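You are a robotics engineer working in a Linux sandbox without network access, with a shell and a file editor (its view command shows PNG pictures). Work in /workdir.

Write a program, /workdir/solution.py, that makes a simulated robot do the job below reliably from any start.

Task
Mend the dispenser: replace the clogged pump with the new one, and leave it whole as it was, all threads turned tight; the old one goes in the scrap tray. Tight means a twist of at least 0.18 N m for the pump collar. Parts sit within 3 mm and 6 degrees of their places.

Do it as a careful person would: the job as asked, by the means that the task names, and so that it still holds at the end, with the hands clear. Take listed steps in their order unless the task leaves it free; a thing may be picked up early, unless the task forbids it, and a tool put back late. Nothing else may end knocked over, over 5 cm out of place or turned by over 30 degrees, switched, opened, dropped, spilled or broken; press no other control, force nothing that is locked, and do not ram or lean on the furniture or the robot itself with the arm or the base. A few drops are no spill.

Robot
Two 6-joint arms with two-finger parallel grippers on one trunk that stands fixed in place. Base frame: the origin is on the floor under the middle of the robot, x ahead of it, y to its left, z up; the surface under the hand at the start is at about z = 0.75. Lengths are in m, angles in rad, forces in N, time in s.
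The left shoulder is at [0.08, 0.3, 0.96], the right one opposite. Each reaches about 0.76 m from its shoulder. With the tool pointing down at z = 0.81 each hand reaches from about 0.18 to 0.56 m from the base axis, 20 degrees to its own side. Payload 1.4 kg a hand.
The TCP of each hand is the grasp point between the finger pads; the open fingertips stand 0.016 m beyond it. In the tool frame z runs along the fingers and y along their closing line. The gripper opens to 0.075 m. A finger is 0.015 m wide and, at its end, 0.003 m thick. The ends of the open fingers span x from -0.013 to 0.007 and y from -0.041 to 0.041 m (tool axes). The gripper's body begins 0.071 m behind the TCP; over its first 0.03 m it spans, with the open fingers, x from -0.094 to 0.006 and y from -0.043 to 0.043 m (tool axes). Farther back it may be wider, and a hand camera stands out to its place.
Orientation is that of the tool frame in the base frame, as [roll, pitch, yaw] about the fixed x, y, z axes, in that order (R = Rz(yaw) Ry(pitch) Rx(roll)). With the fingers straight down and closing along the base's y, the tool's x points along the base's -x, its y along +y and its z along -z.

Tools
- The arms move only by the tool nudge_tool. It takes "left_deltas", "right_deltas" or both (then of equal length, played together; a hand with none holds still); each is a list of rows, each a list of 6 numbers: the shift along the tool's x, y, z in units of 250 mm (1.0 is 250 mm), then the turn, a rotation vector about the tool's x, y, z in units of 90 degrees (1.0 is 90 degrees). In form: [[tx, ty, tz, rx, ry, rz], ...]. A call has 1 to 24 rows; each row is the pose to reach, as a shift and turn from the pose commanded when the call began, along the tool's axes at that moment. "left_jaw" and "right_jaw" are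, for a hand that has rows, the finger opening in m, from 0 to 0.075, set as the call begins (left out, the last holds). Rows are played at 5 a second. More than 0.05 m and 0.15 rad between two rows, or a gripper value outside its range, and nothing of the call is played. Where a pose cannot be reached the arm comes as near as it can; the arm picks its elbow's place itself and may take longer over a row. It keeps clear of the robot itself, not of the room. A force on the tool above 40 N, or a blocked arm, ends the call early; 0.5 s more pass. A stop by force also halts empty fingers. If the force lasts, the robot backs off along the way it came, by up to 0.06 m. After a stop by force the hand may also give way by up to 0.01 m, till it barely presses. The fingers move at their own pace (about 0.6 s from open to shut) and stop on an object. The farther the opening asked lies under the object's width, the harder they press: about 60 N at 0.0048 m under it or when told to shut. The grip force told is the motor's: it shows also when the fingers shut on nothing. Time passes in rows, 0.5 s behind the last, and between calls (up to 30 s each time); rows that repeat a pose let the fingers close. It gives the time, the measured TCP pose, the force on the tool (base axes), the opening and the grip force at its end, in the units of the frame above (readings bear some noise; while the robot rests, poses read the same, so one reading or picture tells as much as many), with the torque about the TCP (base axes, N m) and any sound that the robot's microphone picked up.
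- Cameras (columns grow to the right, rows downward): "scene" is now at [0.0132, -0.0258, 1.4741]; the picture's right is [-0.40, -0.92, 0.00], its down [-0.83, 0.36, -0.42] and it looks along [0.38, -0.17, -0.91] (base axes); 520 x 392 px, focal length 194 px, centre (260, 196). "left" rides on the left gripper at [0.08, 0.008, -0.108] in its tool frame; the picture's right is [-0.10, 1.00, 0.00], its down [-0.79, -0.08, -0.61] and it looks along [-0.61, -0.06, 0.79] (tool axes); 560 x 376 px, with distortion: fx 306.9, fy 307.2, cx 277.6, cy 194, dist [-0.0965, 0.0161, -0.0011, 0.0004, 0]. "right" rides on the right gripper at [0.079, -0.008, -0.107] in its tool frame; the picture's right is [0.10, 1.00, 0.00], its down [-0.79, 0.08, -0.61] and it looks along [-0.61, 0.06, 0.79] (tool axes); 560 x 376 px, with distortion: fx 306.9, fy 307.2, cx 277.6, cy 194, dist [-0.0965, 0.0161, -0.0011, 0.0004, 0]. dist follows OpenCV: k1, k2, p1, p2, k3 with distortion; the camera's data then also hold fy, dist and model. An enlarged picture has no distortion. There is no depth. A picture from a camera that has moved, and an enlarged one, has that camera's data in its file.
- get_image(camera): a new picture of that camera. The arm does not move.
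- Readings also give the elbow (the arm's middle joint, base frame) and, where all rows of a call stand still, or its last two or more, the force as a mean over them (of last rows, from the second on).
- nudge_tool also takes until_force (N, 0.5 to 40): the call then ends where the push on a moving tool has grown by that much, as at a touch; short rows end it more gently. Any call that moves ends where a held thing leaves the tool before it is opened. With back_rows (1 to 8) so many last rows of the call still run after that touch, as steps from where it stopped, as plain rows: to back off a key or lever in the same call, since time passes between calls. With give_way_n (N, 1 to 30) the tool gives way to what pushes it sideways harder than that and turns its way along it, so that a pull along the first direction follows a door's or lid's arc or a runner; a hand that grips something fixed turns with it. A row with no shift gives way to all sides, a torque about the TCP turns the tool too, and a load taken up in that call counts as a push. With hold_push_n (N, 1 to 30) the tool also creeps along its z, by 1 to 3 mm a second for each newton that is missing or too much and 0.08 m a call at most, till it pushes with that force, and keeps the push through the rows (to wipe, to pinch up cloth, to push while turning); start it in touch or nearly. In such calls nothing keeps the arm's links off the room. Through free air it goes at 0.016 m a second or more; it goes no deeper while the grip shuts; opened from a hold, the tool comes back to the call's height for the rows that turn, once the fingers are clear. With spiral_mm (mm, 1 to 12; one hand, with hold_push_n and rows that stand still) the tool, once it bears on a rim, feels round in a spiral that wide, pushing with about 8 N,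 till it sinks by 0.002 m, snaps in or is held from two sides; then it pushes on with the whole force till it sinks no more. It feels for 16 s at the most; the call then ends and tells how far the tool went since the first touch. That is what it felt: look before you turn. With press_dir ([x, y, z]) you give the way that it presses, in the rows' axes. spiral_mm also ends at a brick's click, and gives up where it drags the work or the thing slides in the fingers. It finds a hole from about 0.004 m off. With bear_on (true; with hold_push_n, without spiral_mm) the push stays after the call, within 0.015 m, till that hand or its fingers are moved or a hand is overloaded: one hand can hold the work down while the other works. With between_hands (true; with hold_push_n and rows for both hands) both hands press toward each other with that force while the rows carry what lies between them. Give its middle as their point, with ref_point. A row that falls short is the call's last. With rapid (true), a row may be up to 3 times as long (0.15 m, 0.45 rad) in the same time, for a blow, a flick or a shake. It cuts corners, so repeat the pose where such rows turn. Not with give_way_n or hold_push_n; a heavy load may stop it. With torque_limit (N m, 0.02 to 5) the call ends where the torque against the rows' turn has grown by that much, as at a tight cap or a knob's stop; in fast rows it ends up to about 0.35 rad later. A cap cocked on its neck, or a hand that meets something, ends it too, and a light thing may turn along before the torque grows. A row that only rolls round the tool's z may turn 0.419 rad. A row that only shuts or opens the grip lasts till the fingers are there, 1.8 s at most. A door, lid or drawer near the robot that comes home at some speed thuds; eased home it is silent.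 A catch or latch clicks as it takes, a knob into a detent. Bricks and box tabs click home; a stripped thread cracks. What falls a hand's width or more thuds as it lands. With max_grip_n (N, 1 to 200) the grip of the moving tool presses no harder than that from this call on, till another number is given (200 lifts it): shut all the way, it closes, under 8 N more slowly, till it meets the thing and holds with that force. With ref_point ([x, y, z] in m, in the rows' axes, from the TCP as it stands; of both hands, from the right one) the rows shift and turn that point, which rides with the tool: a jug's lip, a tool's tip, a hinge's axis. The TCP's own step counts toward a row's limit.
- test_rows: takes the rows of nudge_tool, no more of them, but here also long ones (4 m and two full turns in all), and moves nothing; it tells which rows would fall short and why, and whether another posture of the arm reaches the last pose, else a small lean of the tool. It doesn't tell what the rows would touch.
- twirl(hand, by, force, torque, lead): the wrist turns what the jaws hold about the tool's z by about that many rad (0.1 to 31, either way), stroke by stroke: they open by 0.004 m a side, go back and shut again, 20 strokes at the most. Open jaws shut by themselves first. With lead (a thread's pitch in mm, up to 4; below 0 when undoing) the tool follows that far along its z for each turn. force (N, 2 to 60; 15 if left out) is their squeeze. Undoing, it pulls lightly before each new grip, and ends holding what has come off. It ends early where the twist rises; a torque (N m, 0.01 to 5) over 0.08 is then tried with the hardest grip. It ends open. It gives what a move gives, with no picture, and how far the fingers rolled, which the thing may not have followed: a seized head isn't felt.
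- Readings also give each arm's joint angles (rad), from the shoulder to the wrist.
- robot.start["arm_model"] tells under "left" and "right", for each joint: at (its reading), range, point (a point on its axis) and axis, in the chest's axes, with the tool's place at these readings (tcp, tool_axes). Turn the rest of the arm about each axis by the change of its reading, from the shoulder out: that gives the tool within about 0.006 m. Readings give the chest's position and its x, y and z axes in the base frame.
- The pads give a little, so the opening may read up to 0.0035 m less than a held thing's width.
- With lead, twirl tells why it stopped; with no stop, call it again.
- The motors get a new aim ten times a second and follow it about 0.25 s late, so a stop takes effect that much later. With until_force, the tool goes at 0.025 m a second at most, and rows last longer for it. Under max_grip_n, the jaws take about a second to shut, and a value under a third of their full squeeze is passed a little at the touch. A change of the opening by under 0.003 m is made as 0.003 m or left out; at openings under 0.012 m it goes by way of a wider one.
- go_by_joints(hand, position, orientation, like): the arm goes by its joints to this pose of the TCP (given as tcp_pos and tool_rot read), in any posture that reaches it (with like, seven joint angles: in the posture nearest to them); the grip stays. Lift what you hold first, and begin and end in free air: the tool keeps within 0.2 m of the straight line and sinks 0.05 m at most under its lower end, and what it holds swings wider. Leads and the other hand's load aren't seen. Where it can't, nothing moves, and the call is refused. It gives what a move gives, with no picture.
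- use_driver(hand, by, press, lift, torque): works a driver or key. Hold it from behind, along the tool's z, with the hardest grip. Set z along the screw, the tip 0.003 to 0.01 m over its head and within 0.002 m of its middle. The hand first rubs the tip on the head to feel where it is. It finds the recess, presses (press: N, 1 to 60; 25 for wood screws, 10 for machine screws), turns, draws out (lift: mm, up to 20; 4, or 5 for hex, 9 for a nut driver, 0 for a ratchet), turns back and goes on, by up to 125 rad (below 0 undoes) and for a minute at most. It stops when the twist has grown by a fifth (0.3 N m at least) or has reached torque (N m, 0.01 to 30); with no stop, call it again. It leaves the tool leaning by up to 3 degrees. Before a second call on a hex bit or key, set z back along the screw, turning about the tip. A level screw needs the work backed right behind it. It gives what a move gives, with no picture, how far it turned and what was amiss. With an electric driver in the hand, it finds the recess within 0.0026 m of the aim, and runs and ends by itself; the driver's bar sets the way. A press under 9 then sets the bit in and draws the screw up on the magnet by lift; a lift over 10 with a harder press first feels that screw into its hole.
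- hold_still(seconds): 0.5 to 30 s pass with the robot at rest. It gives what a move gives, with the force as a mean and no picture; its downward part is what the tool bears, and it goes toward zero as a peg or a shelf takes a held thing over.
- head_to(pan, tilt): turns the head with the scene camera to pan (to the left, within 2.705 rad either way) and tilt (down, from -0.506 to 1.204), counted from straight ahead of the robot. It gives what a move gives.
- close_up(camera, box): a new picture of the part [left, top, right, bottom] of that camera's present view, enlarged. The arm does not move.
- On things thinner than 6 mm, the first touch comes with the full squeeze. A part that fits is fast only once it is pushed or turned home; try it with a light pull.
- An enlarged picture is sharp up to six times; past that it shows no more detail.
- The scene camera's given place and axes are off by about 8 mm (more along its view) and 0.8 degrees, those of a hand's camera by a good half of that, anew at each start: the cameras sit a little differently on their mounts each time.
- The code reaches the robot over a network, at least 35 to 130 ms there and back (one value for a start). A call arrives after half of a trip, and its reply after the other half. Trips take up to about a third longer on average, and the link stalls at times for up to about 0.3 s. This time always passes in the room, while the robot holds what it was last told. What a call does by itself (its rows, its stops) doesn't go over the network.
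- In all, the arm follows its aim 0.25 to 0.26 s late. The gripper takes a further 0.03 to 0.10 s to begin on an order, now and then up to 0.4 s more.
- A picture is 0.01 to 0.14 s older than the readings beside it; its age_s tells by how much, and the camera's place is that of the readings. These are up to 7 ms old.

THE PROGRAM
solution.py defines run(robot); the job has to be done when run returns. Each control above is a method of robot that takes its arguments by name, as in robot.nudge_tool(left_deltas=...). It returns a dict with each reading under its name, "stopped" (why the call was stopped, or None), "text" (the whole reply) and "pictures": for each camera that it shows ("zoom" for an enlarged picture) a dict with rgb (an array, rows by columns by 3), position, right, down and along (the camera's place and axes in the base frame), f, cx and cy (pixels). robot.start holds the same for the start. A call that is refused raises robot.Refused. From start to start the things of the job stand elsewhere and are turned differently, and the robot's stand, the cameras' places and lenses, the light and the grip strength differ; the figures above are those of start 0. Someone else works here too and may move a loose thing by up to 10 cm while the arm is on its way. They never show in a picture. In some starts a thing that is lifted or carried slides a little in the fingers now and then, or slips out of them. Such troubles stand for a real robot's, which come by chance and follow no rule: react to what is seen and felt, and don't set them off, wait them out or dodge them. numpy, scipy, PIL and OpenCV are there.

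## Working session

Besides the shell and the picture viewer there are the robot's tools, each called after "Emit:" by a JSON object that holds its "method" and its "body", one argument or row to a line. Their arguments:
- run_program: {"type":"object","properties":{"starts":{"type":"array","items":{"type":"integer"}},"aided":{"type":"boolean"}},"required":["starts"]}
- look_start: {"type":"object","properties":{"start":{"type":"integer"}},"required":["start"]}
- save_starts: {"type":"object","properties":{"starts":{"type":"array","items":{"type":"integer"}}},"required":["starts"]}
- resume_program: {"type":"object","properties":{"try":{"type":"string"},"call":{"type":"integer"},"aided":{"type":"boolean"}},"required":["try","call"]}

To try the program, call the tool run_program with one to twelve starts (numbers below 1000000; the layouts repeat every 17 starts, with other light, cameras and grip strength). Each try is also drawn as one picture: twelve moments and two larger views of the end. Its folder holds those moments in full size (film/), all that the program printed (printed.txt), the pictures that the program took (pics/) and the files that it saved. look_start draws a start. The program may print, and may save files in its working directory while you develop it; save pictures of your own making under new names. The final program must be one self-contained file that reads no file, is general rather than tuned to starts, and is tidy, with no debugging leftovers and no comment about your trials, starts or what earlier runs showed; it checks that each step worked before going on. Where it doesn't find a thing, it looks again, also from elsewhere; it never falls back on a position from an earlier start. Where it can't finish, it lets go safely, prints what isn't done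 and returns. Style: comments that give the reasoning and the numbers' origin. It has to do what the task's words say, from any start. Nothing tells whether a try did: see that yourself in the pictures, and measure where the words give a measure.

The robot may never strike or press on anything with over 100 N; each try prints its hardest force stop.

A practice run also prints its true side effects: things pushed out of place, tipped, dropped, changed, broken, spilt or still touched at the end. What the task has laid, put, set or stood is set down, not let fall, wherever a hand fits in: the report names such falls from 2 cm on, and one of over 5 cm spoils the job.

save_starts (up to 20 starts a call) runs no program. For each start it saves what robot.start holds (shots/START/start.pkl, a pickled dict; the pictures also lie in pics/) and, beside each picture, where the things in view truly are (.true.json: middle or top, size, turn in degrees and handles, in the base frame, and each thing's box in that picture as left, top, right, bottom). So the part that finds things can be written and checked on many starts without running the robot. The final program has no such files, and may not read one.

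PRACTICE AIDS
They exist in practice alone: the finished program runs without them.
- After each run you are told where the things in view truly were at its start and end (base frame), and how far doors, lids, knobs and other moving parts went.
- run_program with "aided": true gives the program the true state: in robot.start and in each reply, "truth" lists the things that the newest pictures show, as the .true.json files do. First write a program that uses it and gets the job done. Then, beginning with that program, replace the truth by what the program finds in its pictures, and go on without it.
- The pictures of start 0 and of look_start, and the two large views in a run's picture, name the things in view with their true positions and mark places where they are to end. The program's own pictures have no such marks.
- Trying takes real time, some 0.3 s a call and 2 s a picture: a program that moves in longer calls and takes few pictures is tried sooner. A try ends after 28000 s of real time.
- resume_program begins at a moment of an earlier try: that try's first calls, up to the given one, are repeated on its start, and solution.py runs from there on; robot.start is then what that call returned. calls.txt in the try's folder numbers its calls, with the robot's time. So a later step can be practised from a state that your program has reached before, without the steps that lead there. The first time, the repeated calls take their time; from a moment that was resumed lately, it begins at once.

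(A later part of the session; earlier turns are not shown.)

```bash
cd /workdir; cp -r src dev/src_054; wc -l src/*.py; cat src/85_mender.py
```

```text
   194 src/10_geometry.py
   180 src/20_shapes.py
   295 src/30_vision.py
   261 src/40_world.py
   193 src/50_space.py
   120 src/60_rig.py
   162 src/70_scout.py
   248 src/80_handler.py
   678 src/85_mender.py
     4 src/90_run.py
  2335 total


# ------------------------------------------------------------------ mender

class Mender(Handler):
    """The job. The right hand steadies the bottle from the side, the left one works from above.

    What is still to do follows from where each part is, so after any trouble
    the robot can stand back, look at the table anew and go on."""

    STACK = "new pump", "collar", "head", "cover"
    PITCH, THREAD = 0.003, 0.009  # m that the collar rises in a turn, and in all till it is free
    # N m as read. The wrist's friction reads up to 0.15, so at TIGHT the collar has 0.3 and more.
    BITES, TIGHT = 0.17, 0.45
    # Heights (m) of a part's foot over the bottle's at which it is lined up:
    # just clear of what it goes over or into, and just above the narrowest place.
    GATES = {"new pump": (0.133, 0.075), "collar": (0.168, 0.131), "head": (0.162,), "cover": (0.175, 0.112)}

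    def __init__(self, robot):
        super().__init__(robot)
        self.seats = {name: shift(z=z) for name, z in SEAT.items()}
        self.home, self.steadied, self.fitted, self.searches = None, False, set(), Counter()

    def on_bottle(self, name):
        return self.world.parent(name) == "bottle"

    def rise(self):
        """Straight up, as nothing is known yet of what stands round the hands."""
        for hand in HANDS:
            self.move(hand, tool(self.world.place(hand) + 0.085 * UP, 0, 12 * DEG), load=FREE)

    def survey(self):
        """Stands back and looks for what is not where it was: from the head, and else with the hands' cameras."""
        world = self.world
        for hand in HANDS:
            self.rest(hand)
        overview = self.table_picture()
        for name in world.things:
            if world.parent(name) is None and (name in self.astray or not self.see("scene", name)):
                self.astray.add(name)
                world.lose(name, world.pose(name))
        lost = [name for name in world.things if name in self.astray]
        for name in lost:
            self.searches[name] += 1  # if it is lost a second time, the head's camera may have erred
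            if self.searches[name] > 1 or "pump" in name:
                self.fallen.add(name)
            if self.searches[name] % 2 and self.locate("scene", overview, name):
                continue
            found = any(self.locate(hand, self.whole_picture(hand), name) for hand in self.lookouts(world.place(name)))
            for hand in HANDS:
                self.rest(hand)
            # The mending can go on without the old pump.
            if not (found or self.locate("scene", overview, name) or name == "old pump"):
                raise Trouble(f"the {name} is not to be seen")
        self.space.chart(overview)
        if "spares" in lost and world.parent("new pump") == "spares":
            # The head's camera errs by up to 3 cm, too much to work beside that tray. A close look mends most of it.
            with suppress(NoRoom):
                self.approach("left", "new pump", self.choose_grip(["left"], "new pump")[1])
            self.rest("left")
            self.space.chart(overview)

    def proceed(self):
        world = self.world
        if world.parent("old pump") in ("bottle", "right"):
            for name in ("cover", "head", "collar"):
                if self.on_bottle(name):
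                    self.take_off(name)
                if world.held("left") == name:
                    self.park("left")
            self.scrap_old_pump()
        for name in self.STACK:
            if name not in self.fitted:
                self.fit(name)
        self.rest("left")
        self.release()
        self.rest("right")
        if not self.at_home(0.01):
            self.carry_home()
            self.rest("right")
        if "old pump" in self.astray:
            raise Trouble("the old pump is not to be seen")
        if world.parent("old pump") != "scrap":  # it fell on the way there
            self.scrap_old_pump()

    def fit(self, name):
        if name != "collar" or not self.on_bottle(name):
            self.put_on(name)
        if name == "collar":
            self.screw_on()
        if name == "head":
            self.aim_nozzle()
        if not self.sits_right(name):
            if name == "collar":  # it may be cocked on the thread
                self.unscrew()
            raise Trouble(f"the {name} does not sit right")
        self.world.put(name, "bottle", self.seats[name], World.SEATED)
        self.fitted.add(name)

    def withdraw(self):
        """Takes the hands off the work. They keep the parts that they carry."""
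        self.steadied = False
        for hand in HANDS:
            with suppress(Trouble):
                self.feel(hand)
            with suppress(Trouble):
                if self.world.held(hand) == "bottle":
                    self.park(hand)
                elif self.world.held(hand):
                    self.lift(hand)
                elif self.fingers_at[hand]:
                    self.open(hand)
                    self.back_off(hand)
                # Up first, as something may now stand beside the hand.
                above = shift(z=0.06) @ self.world.pose(hand)
                if above[2, 3] < 0.95 and self.space.room(hand, [above], self.world.width(hand)) > 0:
                    self.edge_to(hand, above)
                self.rest(hand)

    def let_go(self, hand):
        """Puts down what a hand still has: properly if it can be, else as low as the hand gets where it is."""
        with suppress(Trouble):
            return self.park(hand)
        name = self.world.held(hand)
        if name:
            T = resting(name, self.world.pose(name))
            with suppress(Trouble):
                self.lower(hand, self.holding(hand, T), 0.04)
            self.open(hand)
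            self.astray.add(name)
            self.fallen.add(name)
            self.back_off(hand)

    def work(self):
        """Goes on after each trouble, till the same one has come four times or there were twelve in all."""
        troubles = Counter()
        while max(troubles.values(), default=0) < 4 and sum(troubles.values()) < 12:
            try:
                if not troubles:
                    self.rise()
                self.survey()
                # A part that twice wouldn't go where it should is taken afresh.
                if max(troubles.values(), default=0) == 2 and self.world.held("left") in ("cover", "head", "collar"):
                    self.let_go("left")
                    self.survey()
                self.proceed()
                break
            except (Trouble, ValueError) as trouble:  # the latter from a search or a fit that had nothing to go by
                print(f"{trouble}; looking again")
                troubles[str(trouble)] += 1
                self.withdraw()
        for hand in filter(self.world.held, HANDS):
            with suppress(Trouble):
                self.let_go(hand)
                self.rest(hand)
        undone = [f"the {name} is not fitted" for name in self.STACK if name not in self.fitted]
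        if self.world.parent("old pump") != "scrap":
            undone.append("the old pump was not seen in the scrap tray")
        if not self.at_home(0.04):
            undone.append("the dispenser is not back in its place")
        print("not done: " + "; ".join(undone) if undone else "the dispenser is mended")

    # The bottle

    def holder(self, T, heading):
        """The steadying grip: the fingertips end short of the bottle's middle, out of the left hand's way."""
        return shift(*-0.011 * toward(heading)) @ grip_frame("bottle", T, heading, 78 * DEG)

    def work_spot(self, clear_of=None):
        """Where the bottle should stand for both hands to work on it, turned to the holder's heading there."""
        world, space = self.world, self.space
        now, family = world.pose("bottle"), world.family("bottle")
        # Both arms are at their ease a little left of the middle, with the holder pointing away from its shoulder.
        cost = lambda xy, heading: 0.06 * norm(np.subtract(xy, (0.35, 0.07))) + 0.015 * abs(wrap(heading - 35 * DEG))
        options = [(cost(xy, heading), standing(xy, heading)) for heading in np.arange(12.5, 55, 7.5) * DEG
                   for xy in lattice(np.arange(0.33, 0.43, 0.01), np.arange(-0.02, 0.2, 0.01)).reshape(-1, 2)]
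        stay = 0.006 if self.home is None else 0.02  # what it is worth not to carry it, and not to carry it again
        options += [(cost(now[:2, 3], yaw_of(T)) - stay, T) for T in (now @ spin(k * np.pi / 2) for k in range(4))]
        if clear_of:
            options = [(cost, T) for cost, T in options if norm(T[:3, 3] - world.place(clear_of)) > 0.1]
        obstacles = space.obstacles([*family, *HANDS])

        def worth(T):
            room = space.footing("bottle", T, obstacles) + 0.01 * (norm((T - now)[:3, 3]) < MM)
            ahead = world.chains["left"].ahead(T[:3, 3])
            needs = [("left", tool(apply(T, z * UP), ahead + 30 * DEG, lean * DEG))
                     for z, lean in ((0.19, 0), (0.27, 25))]
            needs += [("right", back(self.holder(T, yaw_of(T)), way)) for way in (0, 0.035)]
            for hand, pose in needs:
                if room > -3 * MM:
                    room = min(room, space.room(hand, [pose], 0.075, [*family, *HANDS]))
            return room

        return best(options, worth, -3 * MM, "there is no place where both hands can work on the bottle")

    def take_bottle(self, hand, goal):
        self.take(hand, "bottle", goal)
        if self.home is None:
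            self.home = self.world.pose("bottle")
        self.world.gripped(hand, "bottle")

    def carry_bottle(self, ends):
        """Takes the bottle to one of some (cost, frame) places, with whichever hand can."""
        hand, goal, end = self.choose_grip(HANDS, "bottle", ends)
        self.take_bottle(hand, goal)
        self.lift(hand)
        self.set_down(hand, end)
        if hand == "left":
            self.rest(hand)

    def carry_to(self, spot):
        self.carry_bottle([(0, spot @ spin(k * np.pi / 2)) for k in range(4)])

    def at_home(self, within):
        """Whether the bottle is where it stood; a turn counts by how far it moves points 5 cm from the axis."""
        way = np.eye(4) if self.home is None else inv(self.home) @ self.world.pose("bottle")
        return norm(untwist(way) * np.repeat([1, 0.05], 3)) < within

    def carry_home(self):
        """Back to where it stood; if the hand has no room there, well within the 5 cm and 30 degrees allowed."""
        offsets = [np.zeros(3)] + [0.02 * toward(angle) for angle in np.arange(0, 360, 60) * DEG]
        self.carry_bottle([(norm(offset) + 0.06 * abs(turn), shift(*offset) @ self.home @ spin(turn))
                           for offset in offsets for turn in (0, -14 * DEG, 14 * DEG)])

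    def steady(self):
        """The right hand holds the bottle at the work spot."""
        if self.steadied:
            return
        world, spot = self.world, self.work_spot()
        askew = lambda: wrap(yaw_of(world.pose("bottle")) - yaw_of(spot), np.pi / 2)
        if norm(spot[:3, 3] - world.place("bottle")) > MM or abs(askew()) > DEG:
            self.carry_to(spot)
        T = world.pose("bottle")
        self.take_bottle("right", self.holder(T, yaw_of(spot) + askew()))
        self.steadied = True
        # About 5 N, with its own weight, keep it down when parts are pulled off.
        self.bear("right", 0.8 * self.WIND_UP / world.chains["right"].softness(world.pose("right")) * UP)
        world.rests("bottle", standing(T[:3, 3]))
        world.loosen("right rest", doubt(2, 2, 1, 1))
        self.must_see("right", "bottle")

    def release(self):
        if self.steadied:
            self.steadied = False
            self.open("right")
            self.back_off("right")

    # Taking apart

    def pull(self, most):
        """Pulls the left hand up, ever harder up to `most` newtons. Tells whether it came away."""
        start = self.world.pose("left")
        for force in range(3, most + 1, 3):
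            self.move("left", shift(z=2 * MM) @ start, load=-force * UP, pace=0.008)
            if self.world.place("left")[2] > start[2, 3] + 0.007:
                return True
        self.bear("left", FREE)
        return False

    def close_looks(self, name, tried):
        """Yields fits to close pictures of a part, aslant to its axis, from headings that are added to `tried`."""
        world, opening = self.world, GRIPS[name].opening
        for _ in range(4):
            T = world.pose(name)
            if tried or norm(world.place("left") - T[:3, 3]) > 0.09:
                goals = [grip_frame(name, T, heading, 12 * DEG) for heading in np.arange(0, 360, 15) * DEG]
                options = [(self.awkward("left", goal) + novelty(angles_of(goal)[0], tried)
                            + 0.03 * abs(goal[:3, 1] @ T[:3, 2]), goal) for goal in goals]
                goal = best(options, lambda goal: self.grip_room("left", name, back(goal, 0.03)))
                self.travel("left", self.stance("left", goal, opening, 0.06), jaw=opening)
            self.must_see("left", name, margin=0.035)  # first with all that it sits on
            tried.append(angles_of(world.pose("left"))[0])
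            yield self.must_see("left", name, around=world.skin(name), margin=0.02)

    def find_attitude(self, name):
        """Sees from close by which way up a fallen part rests; from afar its ends look alike."""
        world, centred = self.world, inv(waist(name))
        for fit in self.close_looks(name, []):
            there = standing((world.pose(name) @ waist(name))[:2, 3], yaw_of(world.pose(name)))
            T = self.choose("left", name, [(fit.view, None, resting(name, there @ turn @ centred), doubt(3, 1, 1, 6))
                                           for turn in attitudes(name)])
            if T is None:
                continue
            world.rests(name, T)
            wrong = name == "cover" and self.space.cover_reversed("left", fit.view)
            if wrong:
                world.rehang(name, None, waist(name) @ tip(np.pi) @ centred)
            if wrong is not None:
                break
        if abs(world.pose(name)[2, 2]) > 0.5:  # on its side it is less plain, so it is looked at again once it stands
            self.fallen.discard(name)

    def find_nozzle(self, tried=None):
        """Looks at the head, from other sides if need be, till it is plain where its nozzle points. Returns the fit."""
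        world = self.world
        for fit in self.close_looks("head", [] if tried is None else tried):
            turn = nozzle_turn(fit.view, inv(world.camera("left")) @ world.pose("head"))
< truncated lines 310-402 >
...The tray's floor is 183 by 113 mm: these places leave 10 mm or more round the pump.
        places = [(x, y, end + skew * DEG, roll * DEG) for x in (-0.012, 0, 0.012) for end in (0, np.pi)
                  for y, skew in ((0, 0), (0, 15), (0, -15), (0, 30), (0, -30), (0.022, 0), (-0.022, 0))
                  for roll in (0, -15, 15)]
        hand_at = lambda place, z=0.0: self.holding("right", lying(place, z))
        options = [(np.abs([x, y, wrap(turn, np.pi), roll]) @ [0.15, 0.1, 0.005, 0.02]
                    + self.awkward("right", hand_at((x, y, turn, roll))), (x, y, turn, roll))
                   for x, y, turn, roll in places]
        worth = lambda place: self.space.room("right", [hand_at(place, z) for z in (0.012, 0.06)],
                                              GRIPS["old pump"].opening, ["scrap"])
        place = best(options, worth, -3 * MM, "the scrap tray is out of reach")
        self.bring("right", lying(place, 0.06))
        # Only one end of the tray is in view from here, and this far out the hand may be 4 cm off.
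        view, T = self.picture("right", world.skin("scrap"), 0.03), world.pose("scrap")
        suspects = [(view, None, T @ shift(x, y), doubt(7, 0.3, 0.1, 3))
                    for x in np.arange(-3, 4) * 0.015 for y in (-0.02, 0, 0.02)]
        if self.choose("right", "scrap", suspects, self.SURE) is None:
            self.astray.add("scrap")
            raise Trouble("the scrap tray is not where it was")
        self.bring("right", lying(place, 0.025))
        self.see("right", "scrap")
        if abs(self.lower("right", hand_at(place))) > 0.01:
            raise Trouble("the old pump does not rest in the scrap tray")
        self.feel("right")
        self.open("right", "scrap")
        self.back_off("right")
        self.move("right", back(world.pose("right"), 0.03))
        if self.choose("right", "old pump", self.in_scrap("right")) is None:
            world.rehang("old pump", None)
            self.astray.add("old pump")
            raise Trouble("the old pump is not to be seen in the scrap tray")
        self.check_scrap()
        self.rest("right")

    # The collar's thread

    def at_collar(self, heading):
        """The pads end 6 mm ahead of the TCP, so the collar is kept a little behind it."""
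        return grip_frame("collar", self.world.pose("collar"), heading, 0) @ shift(x=1.5 * MM)

    def round_collar(self, start, end, load=None):
        """Turns the hand about the collar's axis. The readings' error changes on the way, so that is given in parts."""
        headings = np.linspace(start, end, int(abs(end - start) / (30 * DEG)) + 2)[1:]
        self.move("left", *map(self.at_collar, headings), load=load)

    def stroke(self):
        """The headings between which the left hand can turn the collar without meeting the right one."""
        ahead = self.world.chains["left"].ahead(self.world.place("collar"))
        headings = ahead + np.arange(-120, 121, 5) * DEG
        rooms = np.array([self.space.room("left", [self.at_collar(heading)], GRIPS["collar"].opening,
                                          self.world.family("bottle")) for heading in headings])
        runs = np.cumsum(rooms < min(4 * MM, rooms.max() / 2))
        free = headings[runs == runs[rooms.argmax()]][1:]
        if len(free) < 6:
            raise Trouble("there is no room to turn the collar")
        return free[0], free[-1]

    def regrip(self, start, heading):
        self.open("left")
        self.round_collar(start, heading, FREE)
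        self.see("left", "collar", around=self.world.skin("collar"), margin=0.03)
        self.settle("left", self.at_collar(heading), 1.5 * MM)
        self.shut("left", "collar")

    def wind(self, angle):
        """Takes in that the collar was turned by this much, to the left."""
        parent, T = self.world.things["collar"]
        self.world.things["collar"] = parent, shift(z=self.PITCH * angle / (2 * np.pi)) @ T
        self.world.loosen("collar", doubt(0, 0.4, 0, 0))

    def unscrew(self):
        first, last = self.stroke()
        self.take("left", "collar", self.at_collar(first))
        for _ in range(int(5 * 2 * np.pi / (last - first))):  # the thread has about three turns
            self.wind(last - first)
            self.round_collar(first, last)
            grip = self.world.between("left", "collar")
            if self.pull(6):
                self.world.put("collar", "left", grip, doubt(1.5, 2, 2, 1))
                self.world.gripped("left", "collar")
                return self.lift("left")
            self.regrip(last, first)
        raise Trouble("the collar does not come off")

    # Putting together

    def pick(self, hand, name, goal):
        self.take(hand, name, goal)
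        self.world.gripped(hand, name)
        self.lift(hand)

    def repark(self, name):
        """Takes a part however it can be taken, and sets it where there is room."""
        hand, goal, _ = self.choose_grip(HANDS, name, anyhow=True)
        self.pick(hand, name, goal)
        self.park(hand)
        self.rest(hand)

    def make_room(self, name):
        """One step toward a grip on a part in a tight place: the holder, the part or its neighbour goes."""
        world = self.world
        self.rest("left")
        if self.steadied:
            self.release()
            return self.rest("right")
        try:
            self.repark(name)
        except NoRoom:
            others = [other for other in ("bottle", *self.STACK) if other != name and world.parent(other) is None]
            other = min(others, key=lambda other: norm(world.place(other) - world.place(name)))
            if world.held("left") or world.held("right") or norm(world.place(other) - world.place(name)) > 0.12:
                raise
            if other == "bottle":
                self.carry_to(self.work_spot(name))
            else:
                self.repark(other)

    def fetch(self, name):
        """Takes a part with a grip that serves for the next step, after setting it right if need be."""
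        world, hand, ends = self.world, self.hand_for(name), []
        if name == "head":  # best so that it can go on with its nozzle as it was
            ends = [(0.01 * abs(turn), world.pose("bottle") @ self.seats[name] @ spin(turn))
                    for turn in np.arange(-180, 180, 45) * DEG]
        for _ in range(7):
            try:
                if name in self.fallen and "pump" not in name and not world.parent(name):
                    self.find_attitude(name)
                if name == "head" and not tumbled(world.pose(name)):
                    self.find_nozzle()
                return self.pick(hand, name, self.choose_grip([hand], name, ends)[1])
            except NoRoom:
                if world.held(hand) or world.parent(name):
                    raise
                self.make_room(name)
        raise Trouble(f"the {name} can't be taken")

    def neck(self, heights=(0.095, 0.175)):
        """Points round the top of the dispenser."""
        return apply(self.world.pose("bottle"), lattice([-0.02, 0.02], [-0.02, 0.02], heights).reshape(-1, 3))

    def way_on(self, name):
        """Chooses how the hand is turned to put its part on. Returns the hand's frame by the part's height."""
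        world = self.world
        family = world.family("bottle")
        ahead = world.chains["left"].ahead(world.place("bottle"))
        # The head goes on with its nozzle as it was if there is room for that; else it is turned afterwards.
        liked, price = ahead, 2 * MM
        if name == "head":
            liked, price = angles_of(self.holding("left", world.pose("bottle") @ self.seats[name]))[0], 15 * MM
        options = [(price * abs(off), liked + off) for off in np.arange(-180, 180, 10) * DEG]

        def worth(heading):
            low, high = (self.holding("left", self.over_bottle(z, heading)) for z in (SEAT[name], self.GATES[name][0]))
            return self.space.room("left", [low, high, back(low, 0.04)], GRIPS[name].opening, family)

        heading = best(options, worth, -5 * MM, f"there is no room to put the {name} on")
        if name != "head":
            return lambda z: self.over_bottle(z, heading)
        world.loosen("new pump", doubt(0.6, 0, 0, 0))  # its play in the neck is as much as the head forgives
        turn = spin(yaw_of(inv(world.pose("new pump")) @ self.over_bottle(0, heading)))
        return lambda z: world.pose("new pump") @ shift(z=z - SEAT["new pump"]) @ turn

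    def line_up(self, name, at, z, load=None):
        """Brings the held part to a height on the axis, by both hands' cameras."""
        self.move("left", self.holding("left", at(z + 0.004)), pace=0.008, load=load)
        around = self.neck((0.135, 0.185)) if name == "head" else self.neck()
        for _ in range(2):
            for camera, margin in (("right", 0.015), ("left", 0.025)):
                self.see(camera, name, "bottle", around=around, margin=margin)
            self.settle("left", self.holding("left", at(z)), 0.6 * MM)

    def put_on(self, name):
        world = self.world
        self.steady()
        if world.held("left") != name:
            self.fetch(name)
        if not self.steadied:
            self.rest("left")
            self.steady()
        at, gates = self.way_on(name), self.GATES[name]
        z = SEAT[name] + self.THREAD * (name == "collar")
        above = lambda: world.between("bottle", name)[2, 3] - z

        def press(force, T=np.eye(4)):
            with suppress(Trouble):  # a hard push may end as a blocked arm
                self.move("left", world.pose("bottle") @ shift(z=above()) @ T @ seated, load=force * UP)

        self.bring("left", at(gates[0] + 0.008))
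        for gate in gates[:-1]:
            self.line_up(name, at, gate)
        for attempt in range(7):
            self.line_up(name, at, gates[-1], FREE if attempt else None)
            seated = inv(world.pose("bottle")) @ self.holding("left", at(z))  # the hand's frame, in the bottle's
            spiral = shift(*0.5 * MM * np.sqrt(attempt) * toward(2.4 * attempt))  # each attempt a little aside
            self.lower("left", world.pose("bottle") @ spiral @ seated)
            self.see("right", name, "bottle", around=self.neck())
            # Caught on a rim, it is wriggled under a light push; if friction holds it there, it is set on anew.
            for k in range(4):
                if above() > 4 * MM:
                    press(4, frame(rotation((-1) ** k * 10 * DEG * UP), 0.4 * MM * k * toward(2.4 * k)))
            if above() < 4 * MM:
                break
        else:
            raise Trouble(f"the {name} does not go on")
        if name == "head":
            press(12)
        if name == "cover":  # it snaps home at 15 to 20 N, and pops off at a small pull
            self.heard = ""
            for force in range(12, 37, 4):
                press(force)
                if "snap" in self.heard:
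                    break
        self.feel("left")
        self.open("left", "bottle", 2 * UP)
        if above() < 0:  # it can't be lower than its seat: the fingers have slid down on it
            world.put(name, "bottle", shift(z=z) @ spin(yaw_of(world.between("bottle", name))), world.SEATED)
        self.back_off("left")
        if name == "cover" and self.heard.rfind("snap") <= self.heard.rfind("pop"):
            raise Trouble("the cover has not snapped home")

    def nozzle_error(self):
        """How far the nozzle points from where it did, give or take 1.5 degrees."""
        world, tried = self.world, []
        for _ in range(3):
            # The bottle turns a little in the holder's fingers, so both turns are taken from one picture.
            world.loosen("bottle", doubt(0, 0, 0, 6))
            world.loosen("head", doubt(0, 0, 0, 8))
            if self.find_nozzle(tried).gain["bottle"] > 12:  # about 25 from a side where the holder doesn't hide it
                break
        return yaw_of(inv(self.seats["head"]) @ world.between("bottle", "head"))

    def aim_nozzle(self):
        """Turns the head on its stem till the nozzle points as it did, to a quarter of the 6 degrees allowed."""
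        world = self.world
        for turns_left in range(3, -1, -1):
            off = self.nozzle_error()
            if abs(off) < (1.5 if turns_left else 3.5) * DEG:
                return
            if turns_left:
                end = world.pose("head") @ spin(-np.clip(off, -np.pi / 2, np.pi / 2))
                self.take("left", "head", self.choose_grip(["left"], "head", [(0, end)])[1])
                world.rehang("head", "left")
                self.move("left", self.holding("left", end))
                self.settle("left", self.holding("left", end))
                self.open("left", "bottle")
                self.back_off("left")
        raise Trouble("the nozzle does not point as it did")

    def sits_right(self, name):
        """Sees from two sides that a part fits the pictures better on its seat than 5 or 10 mm above it."""
        world, scores, share = self.world, np.zeros(3), 0
        seat = shift(z=SEAT[name]) @ spin(yaw_of(world.between("bottle", name)))
        for camera in HANDS:
            self.see(camera, "bottle", around=self.neck())
            view, fits = self.picture(camera, self.neck(), 0.012), []
            with world.supposing():
                for z in (0, 5 * MM, 10 * MM):
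                    world.put(name, "bottle", shift(z=z) @ seat, doubt(0.3, 0.5, 0.7, 1))
                    fits.append(world.match(camera, view, world.family("bottle"))[0])
            scores += [max(fit.score, 0) for fit in fits]
            share += fits[0].share[name] / 2
        return scores.argmax() == 0 and share >= self.SEEN

    def screw_on(self):
        """Turns the collar down in steps, small ones once it begins to bite, until the twist is well over 0.18 N m."""
        world = self.world
        self.steady()
        first, last = self.stroke()
        self.take("left", "collar", self.at_collar(last))
        heading, torque = last, 0
        for _ in range(150):  # three turns take about 70 steps
            step = 15 * DEG if torque < self.BITES else 4 * DEG
            if heading - step < first - 5 * DEG:
                self.regrip(heading, last)
                heading = last
            heading -= step
            self.wind(-step)
            self.move("left", self.at_collar(heading), load=3 * UP)
            if abs(world.width("left") - GRIPS["collar"].width) > 2.5 * MM:
                raise Trouble("the fingers slid off the collar")
            torque = world.readings["left_moment"][2]
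            if torque > self.BITES:
                torque = self.call("hold_still", seconds=1)["left_moment"][2]
                if torque > self.TIGHT:
                    break
        else:
            raise Trouble("the collar does not get tight")
        self.open("left")
        self.back_off("left")
```

```bash
cd /workdir; cat src/80_handler.py; cat src/90_run.py
```

```text
# ----------------------------------------------------------------- handler

# The jaws' opening on the way in and out, what they read on the thing (m), and their squeeze (N).
Grip = namedtuple("Grip", "opening width force")
GRIPS = {"bottle": Grip(0.075, 0.0575, 40), "cover": Grip(0.066, 0.052, 30), "head": Grip(0.04, 0.021, 25),
         "collar": Grip(0.048, 0.037, 45), "old pump": Grip(0.024, 0.007, 15), "new pump": Grip(0.024, 0.007, 15)}
BOTTLE_WEIGHT = 4.5  # N; the parts weigh next to nothing


def grip_frame(name, T, heading, lean):
    """The tool frame for taking a thing that rests at T. The fingertips reach 16 mm past the TCP."""
    if tumbled(T):  # with the fingertips 6 mm past its axis; the head below its nozzle, a pump by its stem
        up = {"cover": 50, "collar": 9, "head": 4}.get(name, 127)
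        return back(tool(apply(T, up * MM * UP), heading, lean), 0.01)
    if name == "bottle":  # high enough for the camera to clear the table, and the fingers' rack the cover by 8 mm
        up, short = 76 + 0.5 * (78 - lean / DEG), 12 + 0.15 * (78 - lean / DEG)
    elif "pump" in name:  # by the stem, with the fingers' lowest corner 3 mm over the boss
        up, short = 118 + 16 * np.cos(lean) + 6 * np.sin(lean), 6.4 * np.sin(lean)
    else:  # the small parts as low as leaves 4 mm under the fingertips
        up, short = 72 if name == "cover" else 20, 0.25 * max(lean / DEG - 22, 0)
    return tool(apply(T, up * MM * UP) - short * MM * toward(heading), heading, lean)


def ways_to_right(name, T, anyhow):
    """As ways_to_take, for a part that lies on its side or stands on its top.

    Close to the table the hand can lean from -35 to 48 degrees, so one carry tips a part by nearly a right angle."""
    along = bearing(T[:3, 2])  # where its top points
    if tilt_of(T) > 135 * DEG:
        headings = np.arange(0, 360, 15) * DEG
        useful = [(heading, lean) for heading in headings for lean in (48, -35)]
    else:
        headings = along, along + np.pi
        # A pump is then held as if it had been taken from the side. Leaning back, a finger would meet the nozzle.
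        leans_back = {"old pump": (-14, -22), "new pump": (-30, -22), "head": ()}.get(name, (-35, -28))
        useful = [(along, lean) for lean in leans_back]
        useful += [(along + np.pi, lean) for lean in (48, 42) if "pump" not in name]
    ways = [(0, way) for way in useful if anyhow or "pump" in name]
    ways += [(ROOMY + abs(lean) * 0.1 * MM, (heading, lean)) for heading in headings for lean in range(-24, 49, 12)
             if anyhow and (lean >= 0 or name != "head")]
    return [(cost, heading, lean * DEG) for cost, (heading, lean) in ways]


def ways_to_take(name, T, anyhow):
    """(cost, heading, lean) of the grips on a thing that rests at T.

    anyhow: also those that serve only to set a part down again, in a better place or attitude."""
    if tumbled(T):
        return ways_to_right(name, T, anyhow)
    round_about = [(0, heading * DEG) for heading in range(0, 360, 15)]
    if name == "bottle":  # by its flat sides
        headings, leans = [(0, yaw_of(T) + k * np.pi / 2) for k in range(4)], (78, 68, 58)
    elif name == "head":  # with the nozzle between the fingers
        # Toward the camera it stands clear of them; the other way it has room only within 15 degrees.
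        headings = [(abs(off) * 0.15 * MM, yaw_of(T) + (end + off) * DEG)
                    for end, offs in ((90, range(-36, 37, 12)), (-90, (-12, 0, 12))) for off in offs]
        leans = 12, 22, 0
    else:
        # At 12 degrees an upright push runs through the wrist, so the soft joints don't tilt the hand.
        # The collar is taken square for the wrist to roll it, the old pump from the side to be laid down.
        headings = round_about
        leans = {"cover": (12, 22), "collar": (0, 8), "old pump": (70, 62), "new pump": (20, 30, 40, 50)}[name]
    if anyhow:
        leans = 12, 24, 0, 36, -12, 46, -24
    return [(cost + k * 3 * MM, heading, lean * DEG) for cost, heading in headings for k, lean in enumerate(leans)]


class Handler(Scout):
    """Takes things, carries them and sets them down."""

    def __init__(self, robot):
        super().__init__(robot)
        self.fingers_at = dict.fromkeys(HANDS)  # the thing that is between a hand's fingers, gripped or not

    def rest(self, hand):
        """To the side and up, where the hand hides nothing of the table from the scene camera."""
        side = 1 if hand == "left" else -1
        if self.fingers_at[hand] and self.world.held(hand) in (None, "bottle"):
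            raise Trouble(f"the {hand} hand is not clear of the {self.fingers_at[hand]}")
        # With a part in it, the hand stays over the table.
        options = [(0.1 * (x + y), tool([0.26 + x, (0.42 - y) * side, 1.0], 30 * DEG * side, 25 * DEG))
                   for x in (0, 0.04, 0.08) for y in (0, 0.04, 0.08)]
        inland = lambda T: min(self.space.read_map(self.space.to_edge, T[:3, 3]) - 0.03, ROOMY)
        self.travel(hand, best(options, inland) if self.world.held(hand) else options[0][1])
        self.feel(hand)

    def awkward(self, hand, T):
        """A small cost for headings that take the wrist from its middle."""
        return 2 * MM * abs(wrap(angles_of(T)[0] - self.world.chains[hand].ahead(T[:3, 3])))

    def company(self, name):
        """The things that the fingers may come close to for a grip on this one."""
        return self.world.family(self.world.root(name)) + ["scrap"] * (name == "old pump")

    def grip_room(self, hand, name, goal, lift=0.02, skip=()):
        """The room for going in to a grip, for lifting from there, and for the camera to see it."""
        frames, skip = [goal, back(goal, 0.035), shift(z=lift) @ goal], [*skip, *self.company(name)]
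        room = self.space.sight(hand, goal, skip) + 5 * MM
        if name == "bottle":  # far out, the arm can't be wound up enough to lift it
            room = min(room, self.WIND_UP - BOTTLE_WEIGHT * self.world.chains[hand].softness(frames[2]))
        return room if room < 0 else min(room, self.space.room(hand, frames, GRIPS[name].opening, skip))

    def choose_grip(self, hands, name, ends=(), anyhow=False):
        """The roomiest (hand, tool frame, end) for a thing.

        ends: (cost, frame) pairs; the grip must also serve with the thing at one of these."""
        T, lift, options = self.world.pose(name), self.way_up(name), []
        for hand in (hand for hand in hands if not self.world.held(hand)):
            for cost, heading, lean in ways_to_take(name, T, anyhow):
                goal = grip_frame(name, T, heading, lean)
                options += [(cost + more + self.awkward(hand, goal) + self.awkward(hand, end @ inv(T) @ goal),
                             (hand, goal, end)) for more, end in ends or [(0, T)]]

        def worth(option):
            hand, goal, end = option
            room = self.grip_room(hand, name, goal, lift)
            return min(room, self.grip_room(hand, name, end @ inv(T) @ goal)) if ends and room > 0 else room

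        return best(options, worth, 0, f"there is no room to take the {name}")

    def stance(self, hand, goal, opening, distance):
        """A frame about so far before a grip, from which the camera sees the thing."""
        heading, lean, _ = angles_of(goal)
        options = [(abs(more) * 0.15 * MM + 0.02 * abs(1 - part),
                    back(tool(goal[:3, 3], heading, lean + more * DEG), part * distance))
                   for more in (0, -12, 12, -24, 24, -36) for part in (1, 0.75, 2)]
        return best(options, lambda T: self.space.room(hand, [T], opening), -3 * MM, f"the {hand} hand has no way in")

    def approach(self, hand, name, goal):
        self.travel(hand, self.stance(hand, goal, GRIPS[name].opening, 0.1), jaw=GRIPS[name].opening)
        self.must_see(hand, name, margin=0.035)

    def take(self, hand, name, goal):
        """Shuts the jaws on a thing, going in by stages and looking at each."""
        world, grip = self.world, GRIPS[name]
        on_it = inv(world.pose(name)) @ goal
        goal = lambda: world.pose(name) @ on_it

        def check_room():
            """The goal follows the thing, which may have been moved to a tighter place."""
            if self.space.room(hand, [goal()], grip.opening, self.company(name)) < -3 * MM:
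                raise Trouble(f"there is no room at the {name}")

        if norm(world.place(hand) - goal()[:3, 3]) > 0.075:
            self.approach(hand, name, goal())
        self.travel(hand, self.stance(hand, goal(), grip.opening, 0.045), jaw=grip.opening, pace=0.015)
        self.must_see(hand, name)
        check_room()
        self.move(hand, back(goal(), 0.03), pace=0.01)
        self.see(hand, name, around=world.skin(name))
        self.settle(hand, back(goal(), 0.028), 1.5 * MM)
        check_room()
        self.fingers_at[hand] = name
        for way in (0.02, 0.01, 0):  # in one go, friction would lead it up to 5 mm aside
            self.move(hand, back(goal(), way), pace=0.005)
        self.see(hand, name, around=world.skin(name))
        self.settle(hand, goal())
        self.shut(hand, name)

    def shut(self, hand, name):
        grip = GRIPS[name]
        if abs(self.jaws(hand, 0, grip.force) - grip.width) > 2.5 * MM:
            raise Trouble(f"the jaws read {self.world.width(hand) / MM:.0f} mm on the {name}")

    def weight(self, hand):
        return -BOTTLE_WEIGHT * UP * (self.world.held(hand) == "bottle")

    def feel(self, hand):
        """Checks by the opening that the hand still has what it took."""
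        name = self.world.held(hand)
        if name and self.world.width(hand) < GRIPS[name].width - 3.5 * MM:
            self.world.rehang(name, None)
            self.astray.add(name)
            self.fallen.add(name)
            raise Trouble(f"the {name} slipped out of the {hand} hand")

    def inspect(self, hand):
        """Checks that the hand still has what it took, and sees how that lies in the fingers."""
        self.feel(hand)
        world, name = self.world, self.world.held(hand)
        fit = self.see(hand, name)
        if not fit or fit.found < self.SURE:  # it may have swung between the pads
            view, T = self.picture(hand, world.skin(name), 0.04), world.between(hand, name)
            swung = [(view, hand, tip(angle * DEG) @ T, doubt(3, 3, 6, 2)) for angle in range(-90, 91, 15) if angle]
            if self.choose(hand, name, swung, self.SURE) is None and not fit:
                self.must_see(hand, name)

    def holding(self, hand, T):
        """The tool frame that brings what the hand holds to T."""
        return T @ inv(self.world.between(hand, self.world.held(hand)))

    def facing(self, hand, T, heading):
        """T turned about the upright so that, with the held thing there, the hand has this heading."""
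        turn = heading - angles_of(self.holding(hand, T))[0]
        return frame(rotation(turn * UP) @ T[:3, :3], T[:3, 3])

    def way_up(self, name):
        """How far a thing has to rise to be clear of what it sits in or on."""
        world = self.world
        own, others = world.skin(name), world.skin(*set(world.things) - set(world.family(name)))
        foot = own[own[:, 2].argmin()]
        near = norm(others[:, :2] - world.place(name)[:2]) < norm(own[:, :2] - world.place(name)[:2]).max() + 5 * MM
        return max(others[near, 2].max(initial=0) + 0.012 - foot[2], 0.02)

    def lift(self, hand, start=None):
        """Lifts the held thing clear, up the vertical through the tool frame `start`."""
        now = self.world.pose(hand)
        start = now if start is None else shift(z=now[2, 3] - start[2, 3]) @ start
        self.move(hand, start, shift(z=self.way_up(self.world.held(hand))) @ start, load=self.weight(hand), pace=0.01)
        self.inspect(hand)

    def bring(self, hand, T, pace=0.03):
        """Carries the held thing to T."""
        self.travel(hand, self.holding(hand, T), load=self.weight(hand), pace=pace)
        self.inspect(hand)
        self.settle(hand, self.holding(hand, T), 2 * MM)

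    def open(self, hand, onto=None, load=FREE):
        """Unwinds the soft joints first, or the hand would spring as it lets go. onto: what gets the held thing."""
        with suppress(Trouble):
            self.bear(hand, load)
        if self.world.held(hand):
            self.world.rehang(self.world.held(hand), onto)
        self.jaws(hand, GRIPS[self.fingers_at[hand]].opening)
        self.world.loosen(hand + " rest", doubt(1, 1, 0.4, 0.4))

    def back_off(self, hand):
        self.edge_to(hand, back(self.world.pose(hand), 0.04), self.company(self.fingers_at[hand]))
        self.fingers_at[hand] = None

    def set_down(self, hand, T, settled=None):
        """Sets the held thing on the table at T. settled: the frame that it then tips into, if it does."""
        world, name = self.world, self.world.held(hand)
        self.bring(hand, shift(z=0.025 if name == "bottle" else 0.015) @ T, pace=0.015 if name == "bottle" else 0.03)
        slack = 0.004 + 3 * world.height_doubt(name)
        if abs(self.lower(hand, self.holding(hand, T), slack + 0.004)) > slack:
            self.space.bumps.append(T[:3, 3])
            raise Trouble(f"the {name} does not rest on the table")
        self.feel(hand)
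        self.open(hand)
        if settled is not None:
            world.rehang(name, None, inv(T) @ settled)
        world.rests(name, T if settled is None else settled)
        self.see(hand, name)
        self.back_off(hand)
        self.must_see(hand, name)


def run(robot):
    Mender(robot).work()
```

```bash
cd /workdir; sed -n 305,405p src/85_mender.py
```

```text
        self.steady()
        if name == "collar":
            return self.unscrew()
        if name == "head":  # it turns at a touch, but its place is with the nozzle over a side of the bottle
            self.find_nozzle()
            turn = yaw_of(world.between("bottle", "head"))
            self.seats["head"] = shift(z=SEAT["head"]) @ spin(turn - wrap(turn, np.pi / 2))
        self.take("left", name, self.choose_grip(["left"], name)[1])
        world.gripped("left", name)
        start = world.pose("left")
        if not self.pull(21):
            world.rehang(name, "bottle")
            raise Trouble(f"the {name} does not come off")
        self.lift("left", start)

    def over_bottle(self, z, heading):
        """The frame on the bottle's axis for what the left hand holds, with the hand at this heading."""
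        return self.facing("left", self.world.pose("bottle") @ shift(z=z), heading)

    def way_down(self, hand):
        """The handiest attitude in which the hand, at heading 0, can put its thing on the table.

        Returns the frames in which it is let go and in which it comes to rest. It may have to tip the last
        14 degrees by itself, or to drop by a few millimetres where the fingertips stand out under it."""
        name = self.world.held(hand)
        upright, own = self.facing(hand, np.eye(4), 0), skin(hand_bulk(np.eye(4), GRIPS[name].opening))
        for tilt in rest_tilts(name):
            ways = []
            for side, off in lattice([1, -1], np.arange(-14, 15, 2) * DEG).reshape(-1, 2):
                T = resting(name, tip(side * tilt + off) @ upright)
                lean, low = angles_of(self.holding(hand, T))[1], apply(self.holding(hand, T), own)[:, 2].min()
                drop = max(TABLE_Z + 2 * MM - low, 0)
                if drop < 0.012 and lean > -40 * DEG:
                    settled = tip(side * tilt) @ (spin(side * HEAD_ROLL) if 0 < tilt < np.pi else upright)
                    ways.append((drop + 0.02 * abs(off), shift(z=drop) @ T, resting(name, settled)))
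            if ways:
                return min(ways, key=lambda way: way[0])[1:]
        raise NoRoom(f"the {name} can't be put down as it is held")

    def park(self, hand):
        """Puts the held thing on the table: the bottle close by, a part where it can be taken again beside that."""
        world, space, name = self.world, self.space, self.world.held(hand)
        bottle, (released, settled) = world.place("bottle"), self.way_down(hand)
        places = lattice(np.arange(0.25, 0.52, 0.015), np.arange(-0.1, 0.55, 0.015)).reshape(-1, 2)
        places = places[norm(places - world.chains["left"].base[:2]) < 0.46]  # its reach, pointing down
        # The cover is tall, so it goes farther off and leaves the near room to the others.
        aside = {"bottle": 0, "cover": 0.27, "old pump": -0.14}.get(name, 0.14)
        options = [(0.05 * norm(xy - bottle[:2] - [0, aside]) + 0.02 * (aside > 0 and xy[1] < bottle[1] + 0.06)
                    + 2 * MM * abs(off), (xy, world.chains[hand].ahead(xy) + off))
                   for xy in places for off in np.arange(-120, 121, 20) * DEG]
        obstacles = space.obstacles(world.family(hand))
        to_grip = shift(*-self.holding(hand, released)[:2, 3])
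        at = lambda option, T: standing(*option, z=0) @ to_grip @ T

        def worth(option):
            T, grip = at(option, settled), self.holding(hand, at(option, released))
            room = space.footing(name, T, obstacles)
            if room >= 0:
                room = min(room, self.grip_room(hand, name, grip, 0.06 if aside else 0.02))
            if room >= 0 and tumbled(T):  # it has to be set right from there
                grips = [grip_frame(name, T, *way) for cost, *way in ways_to_right(name, T, True) if not cost]
                room = min(room, max(self.grip_room(self.hand_for(name), name, grip, skip=HANDS) for grip in grips))
            return room

        option = best(options, worth, 0, f"there is no room to put the {name} down")
        self.set_down(hand, at(option, released), at(option, settled))

    @staticmethod
    def hand_for(name):
        return "right" if name == "old pump" else "left"

    def scrap_old_pump(self):
        world = self.world
        if world.held("right") != "old pump":
            self.rest("left")
            self.release()
            self.fetch("old pump")

        def lying(place, z=0.0):
            """The pump in the tray, on its flange and the end of its tube, the hand on top but for a roll."""
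            x, y, turn, roll = place
            pump = shift(z=z) @ world.pose("scrap") @ lying_in_scrap(x, y, turn)
            fingers = world.between("old pump", "right")[:3, 2]
            return pump @ spin(roll - bearing(fingers))

        # The tray's floor is 183 by 113 mm: these places leave 10 mm or more round the pump.
        places = [(x, y, end + skew * DEG, roll * DEG) for x in (-0.012, 0, 0.012) for end in (0, np.pi)
                  for y, skew in ((0, 0), (0, 15), (0, -15), (0, 30), (0, -30), (0.022, 0), (-0.022, 0))
                  for roll in (0, -15, 15)]
        hand_at = lambda place, z=0.0: self.holding("right", lying(place, z))
        options = [(np.abs([x, y, wrap(turn, np.pi), roll]) @ [0.15, 0.1, 0.005, 0.02]
                    + self.awkward("right", hand_at((x, y, turn, roll))), (x, y, turn, roll))
                   for x, y, turn, roll in places]
        worth = lambda place: self.space.room("right", [hand_at(place, z) for z in (0.012, 0.06)],
                                              GRIPS["old pump"].opening, ["scrap"])
        place = best(options, worth, -3 * MM, "the scrap tray is out of reach")
        self.bring("right", lying(place, 0.06))
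        # Only one end of the tray is in view from here, and this far out the hand may be 4 cm off.
        view, T = self.picture("right", world.skin("scrap"), 0.03), world.pose("scrap")
        suspects = [(view, None, T @ shift(x, y), doubt(7, 0.3, 0.1, 3))
                    for x in np.arange(-3, 4) * 0.015 for y in (-0.02, 0, 0.02)]
```

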